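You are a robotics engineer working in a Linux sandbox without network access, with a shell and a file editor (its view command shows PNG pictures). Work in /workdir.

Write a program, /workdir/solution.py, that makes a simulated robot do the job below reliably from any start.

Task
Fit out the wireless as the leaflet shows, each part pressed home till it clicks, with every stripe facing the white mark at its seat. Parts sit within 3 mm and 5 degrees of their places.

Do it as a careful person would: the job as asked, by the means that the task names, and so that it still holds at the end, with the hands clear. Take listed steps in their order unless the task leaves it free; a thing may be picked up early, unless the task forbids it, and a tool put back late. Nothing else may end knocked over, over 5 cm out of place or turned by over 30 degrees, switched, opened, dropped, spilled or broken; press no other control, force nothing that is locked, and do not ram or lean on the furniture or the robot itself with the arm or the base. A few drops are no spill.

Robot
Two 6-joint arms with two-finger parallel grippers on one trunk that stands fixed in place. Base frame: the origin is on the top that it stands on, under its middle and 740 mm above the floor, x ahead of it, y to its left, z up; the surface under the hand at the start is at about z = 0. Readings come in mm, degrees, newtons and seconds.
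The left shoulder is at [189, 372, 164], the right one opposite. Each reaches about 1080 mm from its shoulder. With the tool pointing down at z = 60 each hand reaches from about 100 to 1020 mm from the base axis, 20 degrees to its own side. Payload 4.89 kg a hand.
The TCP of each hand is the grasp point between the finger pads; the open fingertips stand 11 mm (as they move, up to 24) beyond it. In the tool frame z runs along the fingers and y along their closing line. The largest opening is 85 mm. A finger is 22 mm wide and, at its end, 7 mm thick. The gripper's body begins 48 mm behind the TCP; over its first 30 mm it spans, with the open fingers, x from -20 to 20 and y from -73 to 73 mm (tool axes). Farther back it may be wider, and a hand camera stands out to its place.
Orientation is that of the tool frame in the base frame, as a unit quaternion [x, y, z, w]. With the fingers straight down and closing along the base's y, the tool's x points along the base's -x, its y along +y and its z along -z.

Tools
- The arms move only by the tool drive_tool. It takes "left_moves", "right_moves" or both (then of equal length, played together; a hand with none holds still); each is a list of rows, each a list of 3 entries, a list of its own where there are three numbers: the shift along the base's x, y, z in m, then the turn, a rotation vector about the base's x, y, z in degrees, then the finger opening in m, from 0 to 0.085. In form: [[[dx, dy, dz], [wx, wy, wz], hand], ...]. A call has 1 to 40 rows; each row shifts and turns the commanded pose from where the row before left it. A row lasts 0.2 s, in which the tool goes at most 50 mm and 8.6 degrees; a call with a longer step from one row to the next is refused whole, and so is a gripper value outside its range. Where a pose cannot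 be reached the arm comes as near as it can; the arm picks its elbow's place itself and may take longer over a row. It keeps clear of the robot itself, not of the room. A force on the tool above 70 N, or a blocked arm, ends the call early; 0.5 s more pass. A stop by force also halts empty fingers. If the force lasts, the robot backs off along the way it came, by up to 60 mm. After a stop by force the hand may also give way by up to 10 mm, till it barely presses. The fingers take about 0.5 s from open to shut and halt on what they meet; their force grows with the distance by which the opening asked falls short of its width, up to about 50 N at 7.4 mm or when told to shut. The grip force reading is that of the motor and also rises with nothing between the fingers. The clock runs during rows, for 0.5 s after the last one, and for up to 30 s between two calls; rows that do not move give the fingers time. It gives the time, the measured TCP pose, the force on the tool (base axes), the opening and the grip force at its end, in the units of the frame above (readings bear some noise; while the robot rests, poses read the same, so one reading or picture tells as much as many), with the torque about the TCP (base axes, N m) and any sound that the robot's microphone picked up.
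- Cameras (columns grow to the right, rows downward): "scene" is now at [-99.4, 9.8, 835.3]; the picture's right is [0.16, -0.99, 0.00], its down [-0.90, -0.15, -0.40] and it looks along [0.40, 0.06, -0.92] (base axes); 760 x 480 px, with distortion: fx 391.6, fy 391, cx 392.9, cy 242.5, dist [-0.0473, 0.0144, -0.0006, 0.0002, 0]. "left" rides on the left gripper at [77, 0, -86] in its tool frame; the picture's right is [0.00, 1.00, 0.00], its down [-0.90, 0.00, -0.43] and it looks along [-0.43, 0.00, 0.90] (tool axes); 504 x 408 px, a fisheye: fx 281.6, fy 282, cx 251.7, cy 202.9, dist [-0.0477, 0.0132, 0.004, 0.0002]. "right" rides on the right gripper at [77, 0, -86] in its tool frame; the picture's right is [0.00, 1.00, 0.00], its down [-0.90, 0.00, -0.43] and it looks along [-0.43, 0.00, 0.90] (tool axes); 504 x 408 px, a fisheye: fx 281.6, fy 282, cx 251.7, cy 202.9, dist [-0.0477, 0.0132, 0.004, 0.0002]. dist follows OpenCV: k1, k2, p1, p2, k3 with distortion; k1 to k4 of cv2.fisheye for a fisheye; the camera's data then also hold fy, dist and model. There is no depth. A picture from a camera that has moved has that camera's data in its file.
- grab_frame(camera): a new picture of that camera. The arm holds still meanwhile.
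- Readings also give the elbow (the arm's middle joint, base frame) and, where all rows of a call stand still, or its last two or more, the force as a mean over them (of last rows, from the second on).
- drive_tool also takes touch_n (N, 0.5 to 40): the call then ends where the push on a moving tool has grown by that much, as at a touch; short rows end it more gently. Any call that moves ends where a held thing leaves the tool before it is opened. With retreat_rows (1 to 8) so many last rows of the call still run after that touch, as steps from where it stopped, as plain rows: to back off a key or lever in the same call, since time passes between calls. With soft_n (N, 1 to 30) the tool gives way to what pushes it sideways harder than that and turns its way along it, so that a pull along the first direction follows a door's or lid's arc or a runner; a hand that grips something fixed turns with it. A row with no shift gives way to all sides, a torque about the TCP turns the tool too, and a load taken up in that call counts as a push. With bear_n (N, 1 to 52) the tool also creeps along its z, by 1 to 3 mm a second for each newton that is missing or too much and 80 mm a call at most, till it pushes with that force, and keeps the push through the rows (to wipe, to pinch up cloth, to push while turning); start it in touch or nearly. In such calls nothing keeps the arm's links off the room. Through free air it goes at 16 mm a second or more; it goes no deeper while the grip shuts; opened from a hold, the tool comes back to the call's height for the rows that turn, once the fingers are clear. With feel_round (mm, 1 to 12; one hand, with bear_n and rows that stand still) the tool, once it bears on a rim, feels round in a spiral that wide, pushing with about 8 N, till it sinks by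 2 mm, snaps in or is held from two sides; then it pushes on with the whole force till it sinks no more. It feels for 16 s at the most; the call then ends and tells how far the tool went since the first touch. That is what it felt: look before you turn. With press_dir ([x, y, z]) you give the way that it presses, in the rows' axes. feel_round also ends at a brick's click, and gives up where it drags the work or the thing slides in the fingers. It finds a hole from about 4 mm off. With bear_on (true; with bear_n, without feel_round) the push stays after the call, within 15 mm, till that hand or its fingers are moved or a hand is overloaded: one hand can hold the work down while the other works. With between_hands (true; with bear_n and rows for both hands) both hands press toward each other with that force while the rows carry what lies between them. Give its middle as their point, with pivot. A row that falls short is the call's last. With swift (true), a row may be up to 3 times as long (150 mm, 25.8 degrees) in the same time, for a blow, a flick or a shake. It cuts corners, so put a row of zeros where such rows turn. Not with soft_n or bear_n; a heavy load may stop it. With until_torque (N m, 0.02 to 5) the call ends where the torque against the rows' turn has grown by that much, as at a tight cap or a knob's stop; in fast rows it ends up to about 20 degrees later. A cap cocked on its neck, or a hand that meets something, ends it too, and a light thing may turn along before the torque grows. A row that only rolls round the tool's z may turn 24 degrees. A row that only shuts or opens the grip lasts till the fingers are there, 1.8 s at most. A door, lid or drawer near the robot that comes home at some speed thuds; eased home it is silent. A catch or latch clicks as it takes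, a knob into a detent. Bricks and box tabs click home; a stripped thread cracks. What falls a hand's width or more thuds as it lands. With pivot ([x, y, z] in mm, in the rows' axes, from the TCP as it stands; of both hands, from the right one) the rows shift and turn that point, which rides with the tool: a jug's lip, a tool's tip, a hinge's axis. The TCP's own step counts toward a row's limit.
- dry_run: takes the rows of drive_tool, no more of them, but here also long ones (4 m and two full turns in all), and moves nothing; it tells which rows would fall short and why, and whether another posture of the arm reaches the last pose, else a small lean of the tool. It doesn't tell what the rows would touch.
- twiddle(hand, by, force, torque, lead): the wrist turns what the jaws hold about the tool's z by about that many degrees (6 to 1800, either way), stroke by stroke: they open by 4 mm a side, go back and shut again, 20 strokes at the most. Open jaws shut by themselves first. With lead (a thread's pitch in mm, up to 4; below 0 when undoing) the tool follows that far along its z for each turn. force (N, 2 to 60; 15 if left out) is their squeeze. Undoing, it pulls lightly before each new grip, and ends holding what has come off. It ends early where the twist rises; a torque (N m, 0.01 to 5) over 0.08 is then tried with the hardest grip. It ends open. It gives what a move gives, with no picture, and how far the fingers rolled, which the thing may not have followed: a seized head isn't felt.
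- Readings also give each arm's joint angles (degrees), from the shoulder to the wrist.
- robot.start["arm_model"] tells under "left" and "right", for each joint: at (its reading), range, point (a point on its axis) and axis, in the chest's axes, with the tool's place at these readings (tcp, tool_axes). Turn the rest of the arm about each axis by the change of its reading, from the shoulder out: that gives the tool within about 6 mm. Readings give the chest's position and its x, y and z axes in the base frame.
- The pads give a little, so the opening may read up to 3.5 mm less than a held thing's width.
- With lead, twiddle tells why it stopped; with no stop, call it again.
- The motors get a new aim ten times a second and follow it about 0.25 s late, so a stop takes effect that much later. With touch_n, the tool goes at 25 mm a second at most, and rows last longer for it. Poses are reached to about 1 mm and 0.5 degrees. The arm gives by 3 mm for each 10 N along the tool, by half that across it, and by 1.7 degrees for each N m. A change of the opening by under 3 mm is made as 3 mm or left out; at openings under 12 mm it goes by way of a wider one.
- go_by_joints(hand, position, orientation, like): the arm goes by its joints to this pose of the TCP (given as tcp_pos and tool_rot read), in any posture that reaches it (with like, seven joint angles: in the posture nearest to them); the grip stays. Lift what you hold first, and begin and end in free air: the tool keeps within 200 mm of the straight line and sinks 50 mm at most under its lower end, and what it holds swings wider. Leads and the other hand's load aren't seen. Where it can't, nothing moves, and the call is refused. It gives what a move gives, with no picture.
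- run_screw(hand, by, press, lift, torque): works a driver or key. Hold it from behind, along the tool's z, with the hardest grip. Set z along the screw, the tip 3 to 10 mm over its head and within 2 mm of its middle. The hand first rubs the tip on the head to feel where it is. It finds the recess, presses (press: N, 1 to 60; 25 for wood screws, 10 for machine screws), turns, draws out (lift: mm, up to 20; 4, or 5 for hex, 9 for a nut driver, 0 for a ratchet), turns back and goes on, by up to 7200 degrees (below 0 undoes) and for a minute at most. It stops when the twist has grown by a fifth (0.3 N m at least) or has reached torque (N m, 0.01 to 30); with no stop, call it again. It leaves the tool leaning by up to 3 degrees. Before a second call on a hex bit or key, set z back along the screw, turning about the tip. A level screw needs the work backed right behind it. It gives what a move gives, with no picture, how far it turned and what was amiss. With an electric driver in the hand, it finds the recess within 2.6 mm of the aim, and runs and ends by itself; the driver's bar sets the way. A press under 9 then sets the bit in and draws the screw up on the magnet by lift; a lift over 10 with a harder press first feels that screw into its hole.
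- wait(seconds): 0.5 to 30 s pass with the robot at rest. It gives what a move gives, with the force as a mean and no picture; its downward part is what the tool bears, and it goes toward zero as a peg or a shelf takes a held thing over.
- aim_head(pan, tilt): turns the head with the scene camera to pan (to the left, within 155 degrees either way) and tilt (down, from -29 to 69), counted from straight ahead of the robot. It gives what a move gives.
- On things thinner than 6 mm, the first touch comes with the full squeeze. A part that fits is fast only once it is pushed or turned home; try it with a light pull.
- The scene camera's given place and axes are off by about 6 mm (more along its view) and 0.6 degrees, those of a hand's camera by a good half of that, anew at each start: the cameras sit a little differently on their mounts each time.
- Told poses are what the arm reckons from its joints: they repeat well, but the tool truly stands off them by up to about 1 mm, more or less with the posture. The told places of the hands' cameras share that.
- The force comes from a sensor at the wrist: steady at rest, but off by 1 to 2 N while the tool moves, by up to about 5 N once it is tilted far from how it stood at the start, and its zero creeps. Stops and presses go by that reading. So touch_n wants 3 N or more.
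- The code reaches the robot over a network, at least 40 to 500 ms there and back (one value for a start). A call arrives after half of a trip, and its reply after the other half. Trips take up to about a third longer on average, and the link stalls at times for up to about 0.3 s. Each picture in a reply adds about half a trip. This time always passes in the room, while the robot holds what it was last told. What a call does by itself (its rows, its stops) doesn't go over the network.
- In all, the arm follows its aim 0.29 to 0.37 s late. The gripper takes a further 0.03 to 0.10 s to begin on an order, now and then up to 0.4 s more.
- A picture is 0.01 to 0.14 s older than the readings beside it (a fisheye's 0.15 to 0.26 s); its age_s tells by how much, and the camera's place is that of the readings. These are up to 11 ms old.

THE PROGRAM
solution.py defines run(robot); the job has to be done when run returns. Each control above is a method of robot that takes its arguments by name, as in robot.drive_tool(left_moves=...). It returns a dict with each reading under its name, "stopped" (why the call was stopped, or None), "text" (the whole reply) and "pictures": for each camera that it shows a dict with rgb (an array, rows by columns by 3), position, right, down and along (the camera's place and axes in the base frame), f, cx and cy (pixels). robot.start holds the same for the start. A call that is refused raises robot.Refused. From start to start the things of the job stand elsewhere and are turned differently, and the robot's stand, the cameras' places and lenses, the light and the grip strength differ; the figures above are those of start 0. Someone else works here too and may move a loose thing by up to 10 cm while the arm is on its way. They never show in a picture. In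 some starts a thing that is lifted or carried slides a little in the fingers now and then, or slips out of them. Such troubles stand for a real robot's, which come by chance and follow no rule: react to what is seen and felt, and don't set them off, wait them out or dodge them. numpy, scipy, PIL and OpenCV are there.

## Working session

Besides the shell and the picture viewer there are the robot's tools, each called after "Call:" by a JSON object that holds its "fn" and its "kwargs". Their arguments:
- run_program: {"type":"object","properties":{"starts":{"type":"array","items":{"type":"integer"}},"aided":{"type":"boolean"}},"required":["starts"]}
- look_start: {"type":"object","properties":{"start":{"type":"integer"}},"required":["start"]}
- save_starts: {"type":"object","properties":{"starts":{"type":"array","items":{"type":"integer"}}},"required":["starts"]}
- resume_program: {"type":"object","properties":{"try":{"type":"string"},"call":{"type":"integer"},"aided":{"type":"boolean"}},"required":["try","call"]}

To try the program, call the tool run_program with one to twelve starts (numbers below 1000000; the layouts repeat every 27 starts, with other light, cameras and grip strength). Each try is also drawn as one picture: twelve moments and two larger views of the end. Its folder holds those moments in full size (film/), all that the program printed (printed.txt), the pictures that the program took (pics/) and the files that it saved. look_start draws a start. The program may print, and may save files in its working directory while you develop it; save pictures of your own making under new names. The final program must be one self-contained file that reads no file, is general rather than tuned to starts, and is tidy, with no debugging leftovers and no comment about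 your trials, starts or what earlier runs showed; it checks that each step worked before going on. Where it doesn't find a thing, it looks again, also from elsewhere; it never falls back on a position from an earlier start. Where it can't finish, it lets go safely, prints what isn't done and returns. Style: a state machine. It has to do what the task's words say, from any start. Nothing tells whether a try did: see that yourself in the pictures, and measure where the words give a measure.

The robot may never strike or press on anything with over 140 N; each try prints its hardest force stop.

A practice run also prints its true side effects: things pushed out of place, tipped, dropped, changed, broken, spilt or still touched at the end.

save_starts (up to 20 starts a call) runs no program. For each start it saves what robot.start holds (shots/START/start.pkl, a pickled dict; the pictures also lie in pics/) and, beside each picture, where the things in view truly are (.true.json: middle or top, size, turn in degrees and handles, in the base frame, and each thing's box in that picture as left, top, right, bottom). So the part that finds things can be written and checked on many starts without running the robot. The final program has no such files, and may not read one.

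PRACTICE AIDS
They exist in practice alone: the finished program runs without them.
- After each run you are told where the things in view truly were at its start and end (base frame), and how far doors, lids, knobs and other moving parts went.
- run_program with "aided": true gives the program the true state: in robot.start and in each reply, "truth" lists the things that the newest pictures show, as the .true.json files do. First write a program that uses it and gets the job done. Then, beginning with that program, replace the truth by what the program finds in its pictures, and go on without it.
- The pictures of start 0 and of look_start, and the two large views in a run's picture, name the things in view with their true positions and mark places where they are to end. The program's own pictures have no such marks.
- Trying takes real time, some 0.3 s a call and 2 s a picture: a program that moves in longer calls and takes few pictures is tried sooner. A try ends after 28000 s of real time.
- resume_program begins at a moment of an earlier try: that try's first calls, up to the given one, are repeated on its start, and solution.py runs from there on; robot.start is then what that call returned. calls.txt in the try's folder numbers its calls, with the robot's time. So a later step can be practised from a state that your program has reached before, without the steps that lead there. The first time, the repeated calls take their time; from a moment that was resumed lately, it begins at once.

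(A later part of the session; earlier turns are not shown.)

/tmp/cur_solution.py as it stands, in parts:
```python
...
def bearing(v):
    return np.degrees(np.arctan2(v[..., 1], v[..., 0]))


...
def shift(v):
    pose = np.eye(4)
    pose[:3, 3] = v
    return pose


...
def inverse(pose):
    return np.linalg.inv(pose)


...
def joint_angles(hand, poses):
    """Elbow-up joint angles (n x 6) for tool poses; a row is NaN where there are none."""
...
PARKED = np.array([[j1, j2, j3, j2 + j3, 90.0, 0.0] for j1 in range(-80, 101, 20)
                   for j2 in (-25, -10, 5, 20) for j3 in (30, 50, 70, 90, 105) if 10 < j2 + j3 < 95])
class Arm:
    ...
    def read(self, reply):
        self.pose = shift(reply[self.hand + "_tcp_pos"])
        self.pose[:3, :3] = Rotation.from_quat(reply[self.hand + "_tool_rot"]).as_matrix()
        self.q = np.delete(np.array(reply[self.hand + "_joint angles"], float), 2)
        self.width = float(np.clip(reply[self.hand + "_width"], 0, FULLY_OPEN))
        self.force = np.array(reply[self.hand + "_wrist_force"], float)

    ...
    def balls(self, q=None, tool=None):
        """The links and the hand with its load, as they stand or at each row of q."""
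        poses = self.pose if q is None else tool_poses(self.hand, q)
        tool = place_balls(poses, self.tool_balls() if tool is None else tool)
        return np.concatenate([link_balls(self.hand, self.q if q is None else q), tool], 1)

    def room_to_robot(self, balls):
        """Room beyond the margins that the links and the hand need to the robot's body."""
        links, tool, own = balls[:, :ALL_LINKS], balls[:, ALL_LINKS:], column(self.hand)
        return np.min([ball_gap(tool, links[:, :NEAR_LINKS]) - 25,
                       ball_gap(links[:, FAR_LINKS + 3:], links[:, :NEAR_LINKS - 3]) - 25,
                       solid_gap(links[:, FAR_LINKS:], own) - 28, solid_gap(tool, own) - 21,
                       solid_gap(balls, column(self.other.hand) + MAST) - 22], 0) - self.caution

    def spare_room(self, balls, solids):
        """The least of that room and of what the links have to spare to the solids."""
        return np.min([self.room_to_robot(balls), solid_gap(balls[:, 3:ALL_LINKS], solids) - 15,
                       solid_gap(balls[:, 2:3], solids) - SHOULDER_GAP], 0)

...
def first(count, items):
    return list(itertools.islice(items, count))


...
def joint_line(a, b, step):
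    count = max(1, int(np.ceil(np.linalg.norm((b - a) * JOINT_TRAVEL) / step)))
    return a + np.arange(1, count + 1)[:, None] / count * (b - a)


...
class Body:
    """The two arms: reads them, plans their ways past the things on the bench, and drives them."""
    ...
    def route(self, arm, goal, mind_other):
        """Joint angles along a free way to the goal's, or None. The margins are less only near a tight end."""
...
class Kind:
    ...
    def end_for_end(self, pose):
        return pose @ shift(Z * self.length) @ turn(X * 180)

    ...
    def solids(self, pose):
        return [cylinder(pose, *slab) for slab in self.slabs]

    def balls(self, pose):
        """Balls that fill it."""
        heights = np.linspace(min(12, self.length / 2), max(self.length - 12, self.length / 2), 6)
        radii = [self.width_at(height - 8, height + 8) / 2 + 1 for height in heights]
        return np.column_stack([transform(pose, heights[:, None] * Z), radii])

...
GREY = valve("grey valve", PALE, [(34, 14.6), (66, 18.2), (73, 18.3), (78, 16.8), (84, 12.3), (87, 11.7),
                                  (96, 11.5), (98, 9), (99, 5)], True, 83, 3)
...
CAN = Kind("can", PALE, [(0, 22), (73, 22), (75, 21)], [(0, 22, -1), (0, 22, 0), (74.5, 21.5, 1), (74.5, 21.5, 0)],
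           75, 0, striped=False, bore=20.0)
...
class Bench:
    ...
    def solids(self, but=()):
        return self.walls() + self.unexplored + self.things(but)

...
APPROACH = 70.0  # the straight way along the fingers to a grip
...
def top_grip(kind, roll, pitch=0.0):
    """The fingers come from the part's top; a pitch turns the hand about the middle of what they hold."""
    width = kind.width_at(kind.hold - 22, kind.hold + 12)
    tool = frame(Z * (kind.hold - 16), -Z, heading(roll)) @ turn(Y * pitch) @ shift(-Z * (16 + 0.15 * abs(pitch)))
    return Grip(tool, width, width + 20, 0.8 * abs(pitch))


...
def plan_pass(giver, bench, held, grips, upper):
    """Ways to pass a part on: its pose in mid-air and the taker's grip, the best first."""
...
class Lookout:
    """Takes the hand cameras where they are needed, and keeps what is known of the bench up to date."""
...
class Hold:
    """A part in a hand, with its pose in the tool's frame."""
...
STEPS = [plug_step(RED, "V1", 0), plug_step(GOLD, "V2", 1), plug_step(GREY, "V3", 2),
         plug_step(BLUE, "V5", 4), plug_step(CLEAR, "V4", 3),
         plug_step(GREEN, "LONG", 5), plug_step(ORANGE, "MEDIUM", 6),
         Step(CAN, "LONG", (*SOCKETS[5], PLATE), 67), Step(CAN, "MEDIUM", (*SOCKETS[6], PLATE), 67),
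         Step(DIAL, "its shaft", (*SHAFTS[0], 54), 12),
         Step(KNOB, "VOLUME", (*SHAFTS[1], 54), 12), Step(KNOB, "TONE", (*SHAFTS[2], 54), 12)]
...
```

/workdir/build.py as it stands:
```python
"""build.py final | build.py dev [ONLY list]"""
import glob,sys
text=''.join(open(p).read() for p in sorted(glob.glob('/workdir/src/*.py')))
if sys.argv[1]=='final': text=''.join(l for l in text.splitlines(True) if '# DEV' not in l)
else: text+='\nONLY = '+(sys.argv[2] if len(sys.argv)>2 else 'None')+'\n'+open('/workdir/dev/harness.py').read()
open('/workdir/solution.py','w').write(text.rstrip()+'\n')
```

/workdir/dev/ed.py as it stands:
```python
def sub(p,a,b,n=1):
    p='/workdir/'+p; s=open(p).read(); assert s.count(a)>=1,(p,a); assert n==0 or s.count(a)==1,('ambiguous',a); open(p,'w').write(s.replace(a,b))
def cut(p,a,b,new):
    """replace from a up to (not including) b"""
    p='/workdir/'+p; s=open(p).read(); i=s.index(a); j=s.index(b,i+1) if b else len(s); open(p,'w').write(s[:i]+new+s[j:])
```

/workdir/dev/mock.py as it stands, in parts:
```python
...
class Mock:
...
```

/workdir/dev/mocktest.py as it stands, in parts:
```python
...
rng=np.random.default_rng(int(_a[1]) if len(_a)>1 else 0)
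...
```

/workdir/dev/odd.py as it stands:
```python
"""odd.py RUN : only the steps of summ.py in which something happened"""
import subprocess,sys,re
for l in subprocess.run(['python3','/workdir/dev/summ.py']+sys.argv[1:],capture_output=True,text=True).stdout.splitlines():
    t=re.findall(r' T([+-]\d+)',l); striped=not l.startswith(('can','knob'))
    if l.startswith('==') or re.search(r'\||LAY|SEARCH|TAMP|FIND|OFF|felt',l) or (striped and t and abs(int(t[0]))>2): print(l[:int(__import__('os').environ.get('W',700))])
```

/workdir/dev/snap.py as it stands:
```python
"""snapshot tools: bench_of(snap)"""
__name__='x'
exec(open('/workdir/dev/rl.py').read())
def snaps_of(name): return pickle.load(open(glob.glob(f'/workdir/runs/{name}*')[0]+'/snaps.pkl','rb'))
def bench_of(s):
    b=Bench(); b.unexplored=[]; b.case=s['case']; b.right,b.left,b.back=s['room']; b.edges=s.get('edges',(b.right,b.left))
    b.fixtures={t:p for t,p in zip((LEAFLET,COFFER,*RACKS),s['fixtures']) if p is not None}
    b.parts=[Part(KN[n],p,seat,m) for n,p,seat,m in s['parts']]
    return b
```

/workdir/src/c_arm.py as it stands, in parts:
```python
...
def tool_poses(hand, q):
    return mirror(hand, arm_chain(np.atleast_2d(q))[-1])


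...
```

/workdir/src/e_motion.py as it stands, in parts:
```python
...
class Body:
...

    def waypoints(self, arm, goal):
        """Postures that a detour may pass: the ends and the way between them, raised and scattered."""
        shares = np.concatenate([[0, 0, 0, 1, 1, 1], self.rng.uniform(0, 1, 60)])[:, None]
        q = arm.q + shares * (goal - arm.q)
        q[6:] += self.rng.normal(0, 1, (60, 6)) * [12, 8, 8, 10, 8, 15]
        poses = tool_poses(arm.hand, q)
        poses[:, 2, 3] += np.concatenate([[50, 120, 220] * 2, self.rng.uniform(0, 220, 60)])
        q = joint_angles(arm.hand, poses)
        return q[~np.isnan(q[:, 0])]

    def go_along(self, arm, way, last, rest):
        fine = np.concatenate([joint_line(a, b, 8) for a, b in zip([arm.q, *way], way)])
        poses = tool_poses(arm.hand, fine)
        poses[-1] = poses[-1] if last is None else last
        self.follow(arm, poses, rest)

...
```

```bash
cd /workdir && cat > /tmp/t/meet1.py <<'E'
exec(open('/workdir/dev/snap.py').read())
exec(open('/workdir/dev/mock.py').read())
import time,sys
def body_of(s,layout):
    b=bench_of(s); r=Mock(globals(),layout); body=Body(r,b)
    for a,(pose,q,w,o,load,sh,c,stop) in zip(body.arms,s['arms']):
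        a.pose,a.q,a.width,a.opening,a.load,a.shunned,a.caution,a.stop=pose,q,w,o,load,list(sh),c,stop
        r.pose[a.hand]=pose; r.hold[a.hand]=w; r.r[a.hand+'_tcp_pos']=pose[:3,3]; r.r[a.hand+'_tool_rot']=Rotation.from_matrix(pose[:3,:3]).as_quat(); r.r[a.hand+'_joint angles']=np.insert(q,2,0); r.r[a.hand+'_width']=w
    return body
if __name__!='lib':
  S=snaps_of('028_start78')
  for s in S:
    print(s['n'],s['why'],[(np.round(a[0][:3,3]),np.round(a[1]),len(a[5]),a[6],a[7]) for a in s['arms']])
    body=body_of(s,24); h=s['hold']; arm=body.left if h[0]=='left' else body.right; hold=Hold(arm,GREY,h[1],h[2],h[3])
    side = bearing(inverse(hold.pose)[:3, 2])
    grips = [top_grip(hold.kind, side + roll) for roll in range(0, 360, 30)]
    for grip, roll in zip(grips, range(0, 360, 30)): grip.cost = 4 * abs(np.cos(np.radians(roll)))
    for place,grip in first(8,plan_pass(arm,body.bench,hold.pose,grips,arm.other)):
        g=joint_angles(arm.hand,place@inverse(hold.pose))[0]; t=joint_angles(arm.other.hand,place@grip.tool@shift(-Z*APPROACH))[0]
        print('  ',np.round(place[:3,3]),np.round(place[:3,2],2),np.round(g),np.round(t), body.route(arm,g,False) is not None, body.route(arm.other,t,False) is not None,body.route(arm.other,t,True) is not None)
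E
python3 /tmp/t/meet1.py
```

```text
45 the hands can't meet [(array([-120.,  169.,  640.]), array([100., -10.,  50.,  40.,  90.,  96.]), 0, 0.0, np.float64(-120.0)), (array([204., 274.,  94.]), array([  76.,   34.,   92.,  141.,  115., -147.]), 0, 0.0, np.float64(-120.0))]
47 the hands can't meet [(array([-120.,  169.,  640.]), array([100., -10.,  50.,  40.,  90.,  96.]), 0, 0.0, np.float64(-120.0)), (array([ 386., -195.,  146.]), array([   2.,   10.,  111.,   79.,   71., -149.]), 0, 0.0, np.float64(-120.0))]
   [ 390. -200.  120.] [-0.54  0.45  0.71] [   2.   10.  111.   79.   71. -149.] [ 58.   9. 122. 174. 103. 113.] True False True
   [ 310. -300.  120.] [-0.54  0.45  0.71] [  -1.    6.  117.   71.   90. -153.] [ 72.  18. 108. 167. 112. 144.] True False False
   [ 390. -200.  120.] [-0.54  0.45  0.71] [   2.   10.  111.   79.   71. -149.] [ 58.   9. 122. 174. 103. -67.] True False False
   [ 310. -300.  120.] [-0.54  0.45  0.71] [  -1.    6.  117.   71.   90. -153.] [ 72.  18. 108. 167. 112. -36.] True False False
   [ 390. -200.  120.] [-0.54  0.45  0.71] [   2.   10.  111.   79.   71. -149.] [ 58.   9. 122. 174. 103.  83.] True False False
   [ 390. -300.  120.] [-0.54  0.45  0.71] [ -10.    7.  113.   77.   79. -158.] [ 64.  20. 106. 169. 107. 117.] True False False
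   [ 390. -200.  120.] [-0.54  0.45  0.71] [   2.   10.  111.   79.   71. -149.] [ 58.   9. 122. 174. 103. 143.] True False False
   [ 390. -200.  120.] [-0.54  0.45  0.71] [   2.   10.  111.   79.   71. -149.] [ 58.   9. 122. 174. 103. -37.] True False False
49 the hands can't meet [(array([-120.,  169.,  640.]), array([100., -10.,  50.,  40.,  90.,  96.]), 0, 0.0, np.float64(-120.0)), (array([ 309., -295.,  145.]), array([ -22.,   -9.,  130.,   78.,   71., -148.]), 0, 0.0, np.float64(-120.0))]
   [ 310. -300.  120.] [-0.3   0.64  0.71] [ -22.   -9.  131.   78.   71. -148.] [ 58.  13. 117. 174.  85.  97.] True False True
   [ 310. -300.  120.] [-0.3   0.64  0.71] [ -22.   -9.  131.   78.   71. -148.] [ 58.  13. 117. 174.  85. -83.] True False False
   [ 310. -300.  120.] [-0.3   0.64  0.71] [ -22.   -9.  131.   78.   71. -148.] [ 58.  13. 117. 174.  85. 127.] True False False
   [ 310. -300.  120.] [0.   0.71 0.71] [ -24.   -5.  129.   75.   69. -135.] [ 45.  13. 114. 162.  60.  85.] True True False
   [ 390. -300.  120.] [-0.54  0.45  0.71] [ -21.   -0.  123.   82.   67. -164.] [ 64.  20. 106. 169. 107.  97.] True False False
   [ 310. -300.  120.] [-0.3   0.64  0.71] [ -22.   -9.  131.   78.   71. -148.] [ 58.  13. 117. 174.  85. -53.] True False False
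   [ 310. -300.  120.] [0.24 0.66 0.71] [ -28.   -1.  129.   71.   66. -129.] [ 39.  17. 104. 139.  48.  71.] True False False
   [ 310. -300.  120.] [0.   0.5  0.87] [ -30.    1.  129.   68.   66. -150.] [ 51.  15.  98. 137.  72.  85.] True False False
```

```bash
cd /workdir && cat > /tmp/t/meet2.py <<'E'
src=open('/tmp/t/meet1.py').read().split("if __name__!='lib'")[0]; exec(src)
old=Body.waypoints
def wp_mixed(self, arm, goal):
    shares = np.concatenate([[0, 0, 0, 1, 1, 1], self.rng.uniform(0, 1, 40)])[:, None]
    q = arm.q + shares * (goal - arm.q)
    q[6:] += self.rng.normal(0, 1, (40, 6)) * [12, 8, 8, 10, 8, 15]
    poses = tool_poses(arm.hand, q)
    poses[:, 2, 3] += np.concatenate([[50, 120, 220] * 2, self.rng.uniform(0, 220, 40)])
    q = joint_angles(arm.hand, poses)
    corners=np.array([np.where(m,goal,arm.q) for m in itertools.product((0,1),repeat=6)])
    mixed = arm.q + self.rng.uniform(-.15, 1.15, (40,6)) * (goal - arm.q)
    mixed=joint_angles(arm.hand,tool_poses(arm.hand,mixed))
    q=np.concatenate([q,mixed])
    return q[~np.isnan(q[:, 0])]
def wp_parked(self, arm, goal):
    q=old(self,arm,goal)
    p=PARKED[self.rng.choice(len(PARKED),30)].copy(); lo,hi=sorted((arm.q[0],goal[0]))
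    p[:,0]=self.rng.uniform(lo-40,hi+10,30); p[:,5]=arm.q[5]+self.rng.uniform(0,1,30)*(goal[5]-arm.q[5])
    return np.concatenate([q,p])
S=snaps_of('028_start78')
for name,f in (('old',old),('mixed',wp_mixed),('parked',wp_parked)):
  Body.waypoints=f; ok=[]; t0=time.process_time()
  for s in S[1:]:
    body=body_of(s,24); h=s['hold']; arm=body.left if h[0]=='left' else body.right; hold=Hold(arm,GREY,h[1],h[2],h[3])
    side = bearing(inverse(hold.pose)[:3, 2])
    grips = [top_grip(hold.kind, side + roll) for roll in range(0, 360, 30)]
    for place,grip in first(8,plan_pass(arm,body.bench,hold.pose,grips,arm.other)):
        t=joint_angles(arm.other.hand,place@grip.tool@shift(-Z*APPROACH))[0]
        w=body.route(arm.other,t,False); ok.append(0 if w is None else len(w))
  print(name,ok,round(time.process_time()-t0,1))
body=body_of(S[1],24); a=body.left; t=np.array([58.,9,122,174,103,113]); q=joint_line(a.q,t,60); b=a.balls(q)
print(np.c_[q,tool_poses('left',q)[:,:3,3],a.room_to_robot(b),a.spare_room(b,body.bench.solids())].round())
E
python3 /tmp/t/meet2.py; sed -n 1,200p src/c_arm.py | grep -n "MAST\|JOINT_LOW\|JOINT_HIGH\|JOINT_TRAVEL" 
```

```text
old [0, 34, 0, 0, 0, 0, 37, 0, 0, 34, 0, 0, 0, 0, 37, 0] 16.1
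mixed [36, 0, 37, 38, 37, 0, 0, 0, 40, 0, 37, 38, 37, 0, 0, 0] 14.2
parked [35, 38, 41, 42, 39, 42, 36, 36, 35, 38, 42, 42, 39, 42, 36, 36] 11.5
[[  97.   -9.   55.   49.   91.   97. -111.  109.  619.    1.    1.]
 [  94.   -7.   60.   58.   92.   98.  -95.   52.  595.  -43.  -43.]
 [  92.   -6.   64.   67.   93.   99.  -75.    1.  568.  -77.  -77.]
 [  89.   -5.   69.   76.   93.  100.  -49.  -45.  540.  -72.  -72.]
 [  86.   -4.   74.   85.   94.  102.  -20.  -86.  510.  -36.  -36.]
 [  83.   -2.   79.   94.   95.  103.   12. -120.  479.    6.    6.]
 [  80.   -1.   84.  102.   96.  104.   46. -147.  448.   28.   28.]
 [  78.    0.   88.  111.   97.  105.   82. -168.  416.   32.   32.]
 [  75.    1.   93.  120.   98.  106.  119. -181.  385.   32.   32.]
 [  72.    3.   98.  129.   99.  107.  155. -188.  354.   32.   32.]
 [  69.    4.  103.  138.  100.  108.  191. -188.  324.   32.   32.]
 [  66.    5.  108.  147.  100.  110.  224. -181.  295.   32.   32.]
 [  64.    6.  112.  156.  101.  111.  256. -169.  269.   32.   32.]
 [  61.    8.  117.  165.  102.  112.  284. -151.  244.   32.   32.]
 [  58.    9.  122.  174.  103.  113.  309. -128.  222.   32.   32.]]
7:JOINT_LOW = np.array([-120.0, -70.0, 12.0, -60.0, 16.0, -172.0])
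8:JOINT_HIGH = np.array([120.0, 95.0, 161.0, 230.0, 164.0, 172.0])
9:JOINT_TRAVEL = np.array([9.0, 10.0, 7.0, 4.0, 4.0, 1.6])  # mm that a degree moves the arm
57:    q[~(np.all((q >= JOINT_LOW) & (q <= JOINT_HIGH), 1) & (reach > 40))] = np.nan
194:MAST = [cylinder(np.eye(4), 0, 30, 40), cylinder(frame([10, 0, 0], [-0.23, 0, 1]), 0, 880, 25),
196:TRUNK = column("left") + column("right") + MAST
```

```bash
cd /workdir && python3 - <<'E'
exec(open('/workdir/dev/ed.py').read())
cut('src/e_motion.py','    def waypoints(self, arm, goal):','    def go_along(','''    def waypoints(self, arm, goal):
        """Postures that a detour may pass: the ends and the way between them, raised and scattered; and parked ones."""
        shares = np.concatenate([[0, 0, 0, 1, 1, 1], self.rng.uniform(0, 1, 90)])[:, None]
        q = arm.q + shares * (goal - arm.q)
        q[6:66] += self.rng.normal(0, 1, (60, 6)) * [12, 8, 8, 10, 8, 15]
        q[66:, 0] += self.rng.uniform(-45, 20, 30)
        q[66:, 1:5] = self.rng.choice(PARKED, 30)[:, 1:5]
        poses = tool_poses(arm.hand, q)
        poses[:66, 2, 3] += np.concatenate([[50, 120, 220] * 2, self.rng.uniform(0, 220, 60)])
        q = joint_angles(arm.hand, poses)
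        return q[~np.isnan(q[:, 0])]

''')
E
sed -i "s/for name,f in (('old',old),('mixed',wp_mixed),('parked',wp_parked)):/for name,f in (('new',old),):/" /tmp/t/meet2.py; head -5 dev/ds.py; python3 build.py dev; python3 /tmp/t/meet2.py | head -1; time python3 dev/mocktest.py "[24,3,7,19]" 1 2>&1 | tail -12
```

```text
import glob,pickle,sys,time,numpy as np,cv2
from PIL import Image
_src=''.join(open(p).read() for p in sorted(glob.glob('/workdir/src/*.py')))
open('/tmp/cur_solution.py','w').write(_src)
exec(compile(_src,'/tmp/cur_solution.py','exec'))
new [36, 34, 35, 37, 35, 38, 40, 40, 36, 33, 35, 37, 35, 38, 40, 42] 10.2
24 t871 cpu47 [] ['red valve:lay_down']
3 t793 cpu26 [] ['can:pass_to_top:the can is not plainly seen in the hand']
7 t946 cpu28 [] ['knob:lay_down', 'dial:lay_down', 'can:lay_down', 'clear valve:lay_down', 'can:pass_to_top:the can is not plainly seen in the hand']
19 t893 cpu32 [] ['grey valve:pass_back', 'can:pass_to_top:the can is not plainly seen in the hand']
{'plan_ahead': (52, 0.01, 0.0), 'next_step': (56, 0.0, 0.0), 'approach': (53, 0.71, 9.6), 'grasp': (53, 0.23, 8.3), 'lay_down': (5, 0.2, 10.0), 'find_in_hand': (5, 2.37, 16.6), 'pass_to_top': (40, 0.38, 19.0), 'measure': (37, 0.44, 17.9), 'come_over_seat': (49, 0.49, 8.0), 'lower': (48, 0.0, 2.0), 'press': (48, 0.0, 4.2), 'inspect': (48, 0.26, 5.6), 'finish': (4, 0.12, 3.9), 'recover': (3, 0.0, 1.2), 'pass_back': (1, 1.19, 18.0)}
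real	1m53.956s
user	2m13.559s
sys	0m0.414s
```

```bash
cd /workdir && cat > dev/force.py <<'E'
if ST == 73:
    job.to_do = [STEPS[6], STEPS[8]]
    _fm = Lookout.find_mouth; _n = [0]
    def _find_mouth(self, can, _fm=_fm, _n=_n):
        _fm(self, can); print('   MOUTH', can.mouth_known, np.round(can.pose[:3, 2], 2))
        if can.mouth_known and not _n[0]:
            _n[0] = 1; can.pose = CAN.end_for_end(can.pose); print('   FORCED FLIP')
    Lookout.find_mouth = _find_mouth
E
python3 build.py dev
```

```text
(no output)
```

Call:
{"fn": "run_program", "kwargs": {"starts": [73,82,83,84,85,86,87,89], "aided": true}}

```text
start 73: the program ran to its end; ended at 474 s after 202 calls; force stops 0; side effects: none; picture: runs/029_start73/film.png
truly, at the start (base frame, mm): wireless case middle [336.0, -65.0, 33.0], turned -90.0 degrees; red valve middle [469.0, 29.0, 15.0], turned -45.0 degrees; gold valve middle [174.0, -95.0, 15.0], turned 141.0 degrees; grey valve middle [188.0, 167.0, 18.0], turned 74.0 degrees; clear valve middle [285.0, -499.0, 19.0], turned 0.0 degrees; blue valve middle [473.0, -158.0, 17.0], turned -147.0 degrees; green coil middle [465.0, 195.0, 15.0], turned 7.0 degrees; screening can middle [359.0, 164.0, 22.0], turned -30.0 degrees; orange coil middle [160.0, -253.0, 15.0], turned -118.0 degrees; screening can middle [474.0, -54.0, 22.0], turned -9.0 degrees; fluted knob middle [407.0, 356.0, 9.0], turned 154.0 degrees; fluted knob middle [102.0, -97.0, 9.0], turned 150.0 degrees; tuning dial middle [446.0, -275.0, 11.0], turned -40.0 degrees; wireless leaflet middle [629.0, -58.0, 133.0], turned -91.0 degrees; short valve rack middle [266.0, -365.0, 11.0], turned -90.0 degrees; coffer lid middle [645.0, -525.0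, 59.0], turned to -0.0 degrees (shut 0.0, open 100.0)
truly, at the end (base frame, mm): wireless case middle [336.0, -65.0, 33.0], turned -90.0 degrees; red valve middle [469.0, 29.0, 15.0], turned -45.0 degrees; gold valve middle [174.0, -95.0, 15.0], turned 141.0 degrees; grey valve middle [188.0, 167.0, 18.0], turned 74.0 degrees; clear valve middle [285.0, -499.0, 19.0], turned 0.0 degrees; blue valve middle [473.0, -158.0, 17.0], turned -147.0 degrees; green coil middle [465.0, 195.0, 15.0], turned 7.0 degrees; screening can middle [359.0, 164.0, 22.0], turned -30.0 degrees; orange coil middle [295.0, -185.0, 84.0], turned -90.0 degrees; screening can middle [295.0, -185.0, 88.0], turned 22.0 degrees; fluted knob middle [407.0, 356.0, 9.0], turned 154.0 degrees; fluted knob middle [102.0, -97.0, 9.0], turned 150.0 degrees; tuning dial middle [446.0, -275.0, 11.0], turned -40.0 degrees; long valve rack middle [266.0, 250.0, 11.0], turned -90.0 degrees; short valve rack middle [266.0, -365.0, 11.0], turned -90.0 degrees
truly, parts that move: coffer lid turns from 0 (shut) to 100 (open) degrees: -0 at the start, -0 to -0 on the way, -0 at the end
Not done: red valve at V1
Not done: gold valve at V2
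Not done: grey valve at V3
Not done: blue valve at V5
Not done: clear valve at V4
Not done: green coil at LONG
Not done: can at LONG
Not done: dial at its shaft
Not done: knob at VOLUME
Not done: knob at TONE
end 473.9 cpu 28 MB 248

start 82: the program ran to its end; ended at 1605 s after 679 calls; force stops 0; side effects: none; picture: runs/029_start82/film.png
truly, at the start (base frame, mm): wireless case middle [297.0, -67.0, 33.0], turned -28.0 degrees; red valve middle [152.0, 253.0, 15.0], turned -33.0 degrees; gold valve middle [253.0, 173.0, 15.0], turned -10.0 degrees; grey valve middle [425.0, 308.0, 18.0], turned 108.0 degrees; clear valve middle [292.0, -509.0, 19.0], turned -67.0 degrees; blue valve middle [324.0, -448.0, 17.0], turned 23.0 degrees; green coil middle [469.0, 252.0, 16.0], turned 26.0 degrees; screening can middle [330.0, 196.0, 22.0], turned 152.0 degrees; orange coil middle [390.0, -350.0, 15.0], turned 48.0 degrees; screening can middle [399.0, -280.0, 22.0], turned 152.0 degrees; fluted knob middle [286.0, 371.0, 9.0], turned -68.0 degrees; fluted knob middle [443.0, -474.0, 9.0], turned -3.0 degrees; tuning dial middle [532.0, -309.0, 11.0], turned -52.0 degrees; wireless leaflet middle [622.0, -36.0, 133.0], turned -88.0 degrees; coffer lid middle [645.0, -525.0, 59.0], turned to -0.0 degrees (shut 0.0, open 100.0); spares coffer middle [646.0, -525.0, 28.0], turned -84.0 degrees
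truly, at the end (base frame, mm): wireless case middle [296.0, -68.0, 33.0], turned -28.0 degrees; red valve middle [214.0, 34.0, 97.0], turned -29.0 degrees; gold valve middle [267.0, 6.0, 101.0], turned -28.0 degrees; grey valve middle [320.0, -22.0, 104.0], turned -28.0 degrees; clear valve middle [374.0, -50.0, 107.0], turned -28.0 degrees; blue valve middle [427.0, -78.0, 102.0], turned -29.0 degrees; screening can middle [171.0, -47.0, 88.0], turned -7.0 degrees; screening can middle [384.0, -159.0, 88.0], turned -108.0 degrees; fluted knob middle [328.0, -135.0, 63.0], turned -59.0 degrees; fluted knob middle [222.0, -79.0, 63.0], turned 71.0 degrees; tuning dial middle [277.0, -103.0, 65.0], turned -28.0 degrees; wireless leaflet middle [622.0, -36.0, 133.0], turned -88.0 degrees
truly, parts that move: coffer lid turns from 0 (shut) to 100 (open) degrees: -0 at the start, -0 to -0 on the way, -0 at the end
end 1605.1 cpu 76 MB 244

start 83: the program ran to its end; ended at 1324 s after 613 calls; force stops 0; side effects: none; picture: runs/029_start83/film.png
truly, at the start (base frame, mm): wireless case middle [361.0, 107.0, 33.0], turned -93.0 degrees; red valve middle [204.0, 486.0, 15.0], turned -123.0 degrees; gold valve middle [182.0, 300.0, 15.0], turned -38.0 degrees; grey valve middle [246.0, 637.0, 18.0], turned 129.0 degrees; clear valve middle [192.0, -124.0, 19.0], turned -13.0 degrees; blue valve middle [179.0, -34.0, 17.0], turned -98.0 degrees; green coil middle [408.0, 362.0, 15.0], turned -44.0 degrees; screening can middle [468.0, 540.0, 22.0], turned 44.0 degrees; orange coil middle [391.0, -149.0, 15.0], turned 2.0 degrees; screening can middle [268.0, -343.0, 22.0], turned 158.0 degrees; fluted knob middle [372.0, 451.0,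 9.0], turned -107.0 degrees; fluted knob middle [479.0, -185.0, 9.0], turned 137.0 degrees; tuning dial middle [158.0, -256.0, 11.0], turned 16.0 degrees; wireless leaflet middle [590.0, 98.0, 133.0], turned -92.0 degrees; long valve rack middle [275.0, 501.0, 11.0], turned -90.0 degrees; coffer lid middle [645.0, -325.0, 59.0], turned to -0.0 degrees (shut 0.0, open 100.0)
truly, at the end (base frame, mm): wireless case middle [360.0, 107.0, 33.0], turned -93.0 degrees; red valve middle [419.0, 224.0, 97.0], turned -93.0 degrees; gold valve middle [416.0, 164.0, 101.0], turned -93.0 degrees; grey valve middle [412.0, 105.0, 104.0], turned -93.0 degrees; clear valve middle [409.0, 45.0, 107.0], turned -92.0 degrees; blue valve middle [406.0, -15.0, 102.0], turned -93.0 degrees; screening can middle [327.0, 230.0, 88.0], turned -155.0 degrees; screening can middle [314.0, -10.0, 88.0], turned -3.0 degrees; fluted knob middle [319.0, 170.0, 63.0], turned -135.0 degrees; fluted knob middle [312.0, 50.0, 63.0], turned 141.0 degrees; tuning dial middle [320.0, 110.0, 65.0], turned -94.0 degrees; wireless leaflet middle [590.0, 98.0, 133.0], turned -92.0 degrees; short valve rack middle [266.0, -165.0, 11.0], turned -90.0 degrees
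truly, parts that move: coffer lid turns from 0 (shut) to 100 (open) degrees: -0 at the start, -0 to -0 on the way, -0 at the end
end 1324.2 cpu 67 MB 246

start 84: the program ran to its end; ended at 1208 s after 580 calls; force stops 0; side effects: none; picture: runs/029_start84/film.png
truly, at the start (base frame, mm): wireless case middle [352.0, -151.0, 33.0], turned -92.0 degrees; red valve middle [365.0, 79.0, 15.0], turned -130.0 degrees; gold valve middle [383.0, 245.0, 15.0], turned 73.0 degrees; grey valve middle [169.0, -7.0, 18.0], turned 125.0 degrees; clear valve middle [322.0, -546.0, 19.0], turned -4.0 degrees; blue valve middle [499.0, -221.0, 17.0], turned 22.0 degrees; green coil middle [166.0, 87.0, 15.0], turned -173.0 degrees; screening can middle [149.0, 240.0, 22.0], turned -102.0 degrees; orange coil middle [137.0, -277.0, 15.0], turned -20.0 degrees; screening can middle [187.0, -629.0, 22.0], turned -105.0 degrees; fluted knob middle [101.0, 55.0, 9.0], turned -12.0 degrees; fluted knob middle [398.0, -351.0, 9.0], turned 82.0 degrees; tuning dial middle [365.0, -448.0, 11.0], turned 122.0 degrees; coffer lid middle [646.0, -625.0, 59.0], turned to -0.0 degrees (shut 0.0, open 100.0); short valve rack middle [266.0, -465.0, 11.0], turned -90.0 degrees; spares coffer middle [646.0, -625.0, 28.0], turned -84.0 degrees
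truly, at the end (base frame, mm): wireless case middle [352.0, -151.0, 33.0], turned -92.0 degrees; red valve middle [408.0, -32.0, 97.0], turned -92.0 degrees; gold valve middle [406.0, -92.0, 101.0], turned -92.0 degrees; grey valve middle [404.0, -152.0, 104.0], turned -92.0 degrees; clear valve middle [402.0, -212.0, 107.0], turned -91.0 degrees; blue valve middle [400.0, -272.0, 102.0], turned -92.0 degrees; screening can middle [316.0, -29.0, 88.0], turned -62.0 degrees; screening can middle [308.0, -269.0, 88.0], turned 130.0 degrees; fluted knob middle [309.0, -89.0, 63.0], turned -61.0 degrees; fluted knob middle [305.0, -209.0, 63.0], turned 100.0 degrees; tuning dial middle [312.0, -149.0, 65.0], turned -93.0 degrees; wireless leaflet middle [625.0, -165.0, 133.0], turned -90.0 degrees
truly, parts that move: coffer lid turns from 0 (shut) to 100 (open) degrees: -0 at the start, -0 to -0 on the way, -0 at the end
end 1208.0 cpu 63 MB 241

start 85: the program ran to its end; ended at 1258 s after 628 calls; force stops 0; side effects: none; picture: runs/029_start85/film.png
truly, at the start (base frame, mm): wireless case middle [308.0, 97.0, 33.0], turned 9.0 degrees; red valve middle [271.0, 273.0, 15.0], turned 46.0 degrees; gold valve middle [491.0, 320.0, 15.0], turned 134.0 degrees; grey valve middle [193.0, 604.0, 18.0], turned 141.0 degrees; clear valve middle [335.0, -294.0, 19.0], turned -97.0 degrees; blue valve middle [96.0, -171.0, 17.0], turned -158.0 degrees; green coil middle [334.0, 447.0, 15.0], turned -29.0 degrees; screening can middle [413.0, 334.0, 22.0], turned 143.0 degrees; orange coil middle [428.0, -350.0, 15.0], turned -14.0 degrees; screening can middle [407.0, -73.0, 22.0], turned 4.0 degrees; fluted knob middle [462.0, 420.0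, 9.0], turned 31.0 degrees; fluted knob middle [417.0, -133.0, 9.0], turned -143.0 degrees; tuning dial middle [429.0, -214.0, 11.0], turned 68.0 degrees; wireless leaflet middle [626.0, 116.0, 133.0], turned -91.0 degrees; long valve rack middle [232.0, 472.0, 11.0], turned -98.0 degrees
truly, at the end (base frame, mm): wireless case middle [308.0, 97.0, 33.0], turned 9.0 degrees; red valve middle [182.0, 130.0, 97.0], turned 9.0 degrees; gold valve middle [241.0, 139.0, 101.0], turned 9.0 degrees; grey valve middle [300.0, 149.0, 104.0], turned 8.0 degrees; clear valve middle [359.0, 158.0, 107.0], turned 7.0 degrees; blue valve middle [419.0, 167.0, 102.0], turned 9.0 degrees; screening can middle [433.0, 76.0, 88.0], turned 129.0 degrees; screening can middle [196.0, 39.0, 88.0], turned 159.0 degrees; fluted knob middle [374.0, 62.0, 63.0], turned -25.0 degrees; fluted knob middle [256.0, 44.0, 63.0], turned -167.0 degrees; tuning dial middle [314.0, 58.0, 65.0], turned 8.0 degrees; wireless leaflet middle [626.0, 116.0, 133.0], turned -91.0 degrees; short valve rack middle [144.0, -139.0, 11.0], turned -93.0 degrees
truly, parts that move: coffer lid turns from 0 (shut) to 100 (open) degrees: -0 at the start, -0 to -0 on the way, -0 at the end
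end 1257.7 cpu 74 MB 241

start 86: the program ran to its end; ended at 1382 s after 632 calls; force stops 0; side effects: none; picture: runs/029_start86/film.png
truly, at the start (base frame, mm): wireless case middle [253.0, 50.0, 33.0], turned 15.0 degrees; red valve middle [335.0, 261.0, 15.0], turned 72.0 degrees; gold valve middle [281.0, 183.0, 15.0], turned -77.0 degrees; grey valve middle [329.0, 468.0, 18.0], turned -47.0 degrees; clear valve middle [441.0, -178.0, 19.0], turned 9.0 degrees; blue valve middle [367.0, -142.0, 17.0], turned -4.0 degrees; green coil middle [431.0, 354.0, 16.0], turned 21.0 degrees; orange coil middle [198.0, -411.0, 15.0], turned 96.0 degrees; screening can middle [301.0, -194.0, 22.0], turned 89.0 degrees; fluted knob middle [456.0, -381.0, 9.0], turned -22.0 degrees; tuning dial middle [363.0, -307.0, 11.0], turned -105.0 degrees; coffer lid middle [595.0, -425.0, 59.0], turned to -0.0 degrees (shut 0.0, open 100.0); spares coffer middle [596.0, -425.0, 28.0], turned -84.0 degrees; wireless leaflet middle [582.0, 9.0, 133.0], turned -90.0 degrees; short valve rack middle [216.0, -265.0, 11.0], turned -90.0 degrees; long valve rack middle [216.0, 350.0, 11.0], turned -90.0 degrees
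truly, at the end (base frame, mm): wireless case middle [253.0, 50.0, 33.0], turned 16.0 degrees; red valve middle [123.0, 68.0, 97.0], turned 16.0 degrees; gold valve middle [181.0, 84.0, 101.0], turned 15.0 degrees; grey valve middle [239.0, 100.0, 104.0], turned 16.0 degrees; clear valve middle [297.0, 116.0, 107.0], turned 15.0 degrees; blue valve middle [354.0, 132.0, 102.0], turned 14.0 degrees; screening can middle [379.0, 44.0, 88.0], turned -156.0 degrees; orange coil middle [379.0, 44.0, 84.0], turned 15.0 degrees; screening can middle [148.0, -21.0, 88.0], turned -35.0 degrees; fluted knob middle [207.0, -10.0, 63.0], turned -161.0 degrees; fluted knob middle [323.0, 23.0, 63.0], turned 152.0 degrees; tuning dial middle [264.0, 11.0, 65.0], turned 15.0 degrees; wireless leaflet middle [582.0, 9.0, 133.0], turned -90.0 degrees
truly, parts that move: coffer lid turns from 0 (shut) to 100 (open) degrees: -0 at the start, -0 to -0 on the way, -0 at the end
end 1381.6 cpu 85 MB 242

start 87: the program ran to its end; ended at 1629 s after 726 calls; force stops 0; side effects: none; picture: runs/029_start87/film.png
truly, at the start (base frame, mm): wireless case middle [344.0, -186.0, 33.0], turned -91.0 degrees; red valve middle [170.0, 336.0, 15.0], turned 67.0 degrees; gold valve middle [390.0, 234.0, 15.0], turned -77.0 degrees; grey valve middle [162.0, 262.0, 18.0], turned 161.0 degrees; clear valve middle [500.0, -406.0, 19.0], turned 169.0 degrees; blue valve middle [323.0, -486.0, 17.0], turned 179.0 degrees; green coil middle [336.0, 92.0, 15.0], turned 37.0 degrees; screening can middle [141.0, 167.0, 22.0], turned 76.0 degrees; orange coil middle [619.0, -480.0, 15.0], turned 82.0 degrees; screening can middle [340.0, -410.0, 22.0], turned 58.0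 degrees; fluted knob middle [143.0, 22.0, 9.0], turned -122.0 degrees; fluted knob middle [174.0, -341.0, 9.0], turned 120.0 degrees; tuning dial middle [409.0, -519.0, 11.0], turned 33.0 degrees; wireless leaflet middle [629.0, -85.0, 133.0], turned -90.0 degrees; short valve rack middle [266.0, -465.0, 11.0], turned -90.0 degrees; coffer lid middle [646.0, -625.0, 59.0], turned to -0.0 degrees (shut 0.0, open 100.0)
truly, at the end (base frame, mm): wireless case middle [343.0, -186.0, 33.0], turned -91.0 degrees; red valve middle [398.0, -67.0, 97.0], turned -92.0 degrees; gold valve middle [397.0, -127.0, 101.0], turned -91.0 degrees; grey valve middle [395.0, -187.0, 104.0], turned -92.0 degrees; clear valve middle [394.0, -247.0, 107.0], turned -91.0 degrees; blue valve middle [393.0, -307.0, 102.0], turned -92.0 degrees; screening can middle [306.0, -65.0, 88.0], turned -32.0 degrees; screening can middle [301.0, -305.0, 88.0], turned 109.0 degrees; fluted knob middle [300.0, -125.0, 63.0], turned -133.0 degrees; fluted knob middle [297.0, -245.0, 63.0], turned 134.0 degrees; tuning dial middle [303.0, -185.0, 65.0], turned -91.0 degrees; wireless leaflet middle [629.0, -85.0, 133.0], turned -90.0 degrees; short valve rack middle [266.0, -465.0, 11.0], turned -90.0 degrees
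truly, parts that move: coffer lid turns from 0 (shut) to 100 (open) degrees: -0 at the start, -0 to -0 on the way, -0 at the end
end 1629.2 cpu 141 MB 247

start 89: the program ran to its end; ended at 1387 s after 593 calls; force stops 0; side effects: none; picture: runs/029_start89/film.png
truly, at the start (base frame, mm): wireless case middle [336.0, 35.0, 33.0], turned -90.0 degrees; red valve middle [352.0, 317.0, 15.0], turned 122.0 degrees; gold valve middle [350.0, 453.0, 15.0], turned 161.0 degrees; grey valve middle [174.0, 135.0, 18.0], turned -131.0 degrees; clear valve middle [424.0, -392.0, 19.0], turned -169.0 degrees; blue valve middle [159.0, -84.0, 17.0], turned 142.0 degrees; green coil middle [484.0, 233.0, 15.0], turned 169.0 degrees; screening can middle [60.0, 253.0, 22.0], turned 147.0 degrees; orange coil middle [448.0, -187.0, 15.0], turned -24.0 degrees; screening can middle [488.0, -91.0, 22.0], turned 4.0 degrees; fluted knob middle [340.0, 254.0, 9.0], turned 117.0 degrees; fluted knob middle [456.0, -276.0, 9.0], turned 72.0 degrees; tuning dial middle [110.0, -243.0, 11.0], turned 129.0 degrees; coffer lid middle [645.0, -425.0, 59.0], turned to -0.0 degrees (shut 0.0, open 100.0); spares coffer middle [646.0, -425.0, 28.0], turned -84.0 degrees; wireless leaflet middle [625.0, 35.0, 133.0], turned -90.0 degrees
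truly, at the end (base frame, mm): wireless case middle [336.0, 35.0, 33.0], turned -90.0 degrees; red valve middle [388.0, 155.0, 97.0], turned -89.0 degrees; gold valve middle [388.0, 95.0, 101.0], turned -91.0 degrees; grey valve middle [388.0, 35.0, 104.0], turned -90.0 degrees; clear valve middle [387.0, -25.0, 107.0], turned -91.0 degrees; blue valve middle [387.0, -85.0, 102.0], turned -91.0 degrees; screening can middle [296.0, 155.0, 88.0], turned 100.0 degrees; screening can middle [295.0, -85.0, 88.0], turned 110.0 degrees; fluted knob middle [291.0, 95.0, 63.0], turned 87.0 degrees; fluted knob middle [290.0, -25.0, 63.0], turned 172.0 degrees; tuning dial middle [296.0, 35.0, 65.0], turned -90.0 degrees; short valve rack middle [266.0, -265.0, 11.0], turned -90.0 degrees
truly, parts that move: coffer lid turns from 0 (shut) to 100 (open) degrees: -0 at the start, -0 to -0 on the way, -0 at the end
end 1386.4 cpu 58 MB 244
```

```bash
cd /workdir && mv dev/force.py dev/force_flip.txt && python3 dev/odd.py 029 | cut -c1-420; grep -h "MOUTH\|FORCED\|HEARD\|STOP\|SHORT" runs/029_*/trace.txt | cut -c1-200
```

```text
== 029_start73
can    #29 |#29 MOUTH True [-0.99  0.16  0.02]| |#29 FORCED FLIP| h68.9 h68.9 felt 68.8 [-5. 1.9] |#40 feel_round: the can does not go in| LAY_DOWN PASS_BACK LAY_DOWN |#42 MOUTH True [0.02 1.   0.02]| h2.4 F26. i0.0 T+112
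       #53 |#53 Not done: red valve at V1| |#53 Not done: gold valve at V2| |#53 Not done: grey valve at V3| |#53 Not done: blue valve at V5| |#53 Not done: clear valve at V4| |#53 Not done: green coil at LONG| |#53 Not done: can at LONG| |#53 Not done: dial at its shaft| |#53 Not done: knob at VOLUME| |#53 Not done: knob at TONE|
== 029_start82
gold v #29 LAY_DOWN s PASS_BACK s h1.1 |#49 centre_key: the gold valve's key is not in its keyway| LAY_DOWN PASS_BACK s h1.1 K-0.6 F34.6 i-0.1 T+0
green  #93 s h14.6 h13.6 felt 4.9 [-2.9 -0.6] K-3.6 F24.1 i-2.8 T-2
knob   #147 h3.7 TAMP F30.7 i0.0 T+99
== 029_start83
can    #95 |#97 grasp: the fingers missed the can| h1.0 F32.4 i0.0 T-62
knob   #136 h8.9 h8.5 felt 0.3 [-0.6 1.5] F18.4 i0.0 T-126
== 029_start84
orange #83 s h13.7 h12.8 felt 2.3 [-0.6 -3.9] K0.9 F23.4 i0.2 T+0
== 029_start85
grey v #39 |#39 approach: the grey valve is not where it was| SEARCH SEARCH s h2.0 K-1.7 F22.7 i-0.4 T-1
dial   #134 h9.7 h9.3 felt 1.2 [-0. -1.8] sk 2.0 [-0.6 0.4 3.6] a-2.6 a-0.1 F30.5 i-0.5 T-1
knob   #146 h1.0 TAMP F39.4 i0.0 T-34
== 029_start86
gold v #27 LAY_DOWN s h2.5 K0.1 F35. i-0.1 T-1
orange #85 |#87 pass_to_top: the hands touched| FIND_IN_HAND |#89 found 0.73 5| |#92 pass_to_top: the hands can't meet| LAY_DOWN s h2.5 K-0.6 F26.5 i0.9 T-1
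knob   #137 h8.4 h8.4 felt 0.8 [1.4 0.2] F33. i0.0 T+136
== 029_start87
dial   #119 r0.5 LAY_DOWN SEARCH |#121 fallen [410.  75.  11.] 0.7 -> [411.  75.  12.] 0.55 5| LAY_DOWN SEARCH |#131 fallen [411.  75.  12.] 0.72 -> [410.  75.  11.] 0.68 1| LAY_DOWN SEARCH |#141 fallen [410.  75.  12.] 0.71 -> [409.  75.  11.] 0.68 2| LAY_DOWN SEARCH |#151 fallen [410.  75.  12.] 0.73 -> [409.  76.  11.] 0.61 3| |#159 grasp: the dial is seen at another place each time| h11.6 h10.7 felt 2.1 [1.8 0.7]
== 029_start89
clear  #61 r0.52 |#63 pass_to_top: the clear valve is not plainly seen in the hand| FIND_IN_HAND |#65 found 0.63 1| s h2.3 K-0.4 F21.5 i-0.4 T+0
orange #89 s h14.7 h13.8 felt 5.3 [-3.5 1.6] K-0.2 F23.6 i-0.1 T+0
   MOUTH True [-0.99  0.16  0.02]
   FORCED FLIP
   MOUTH True [0.02 1.   0.02]
```

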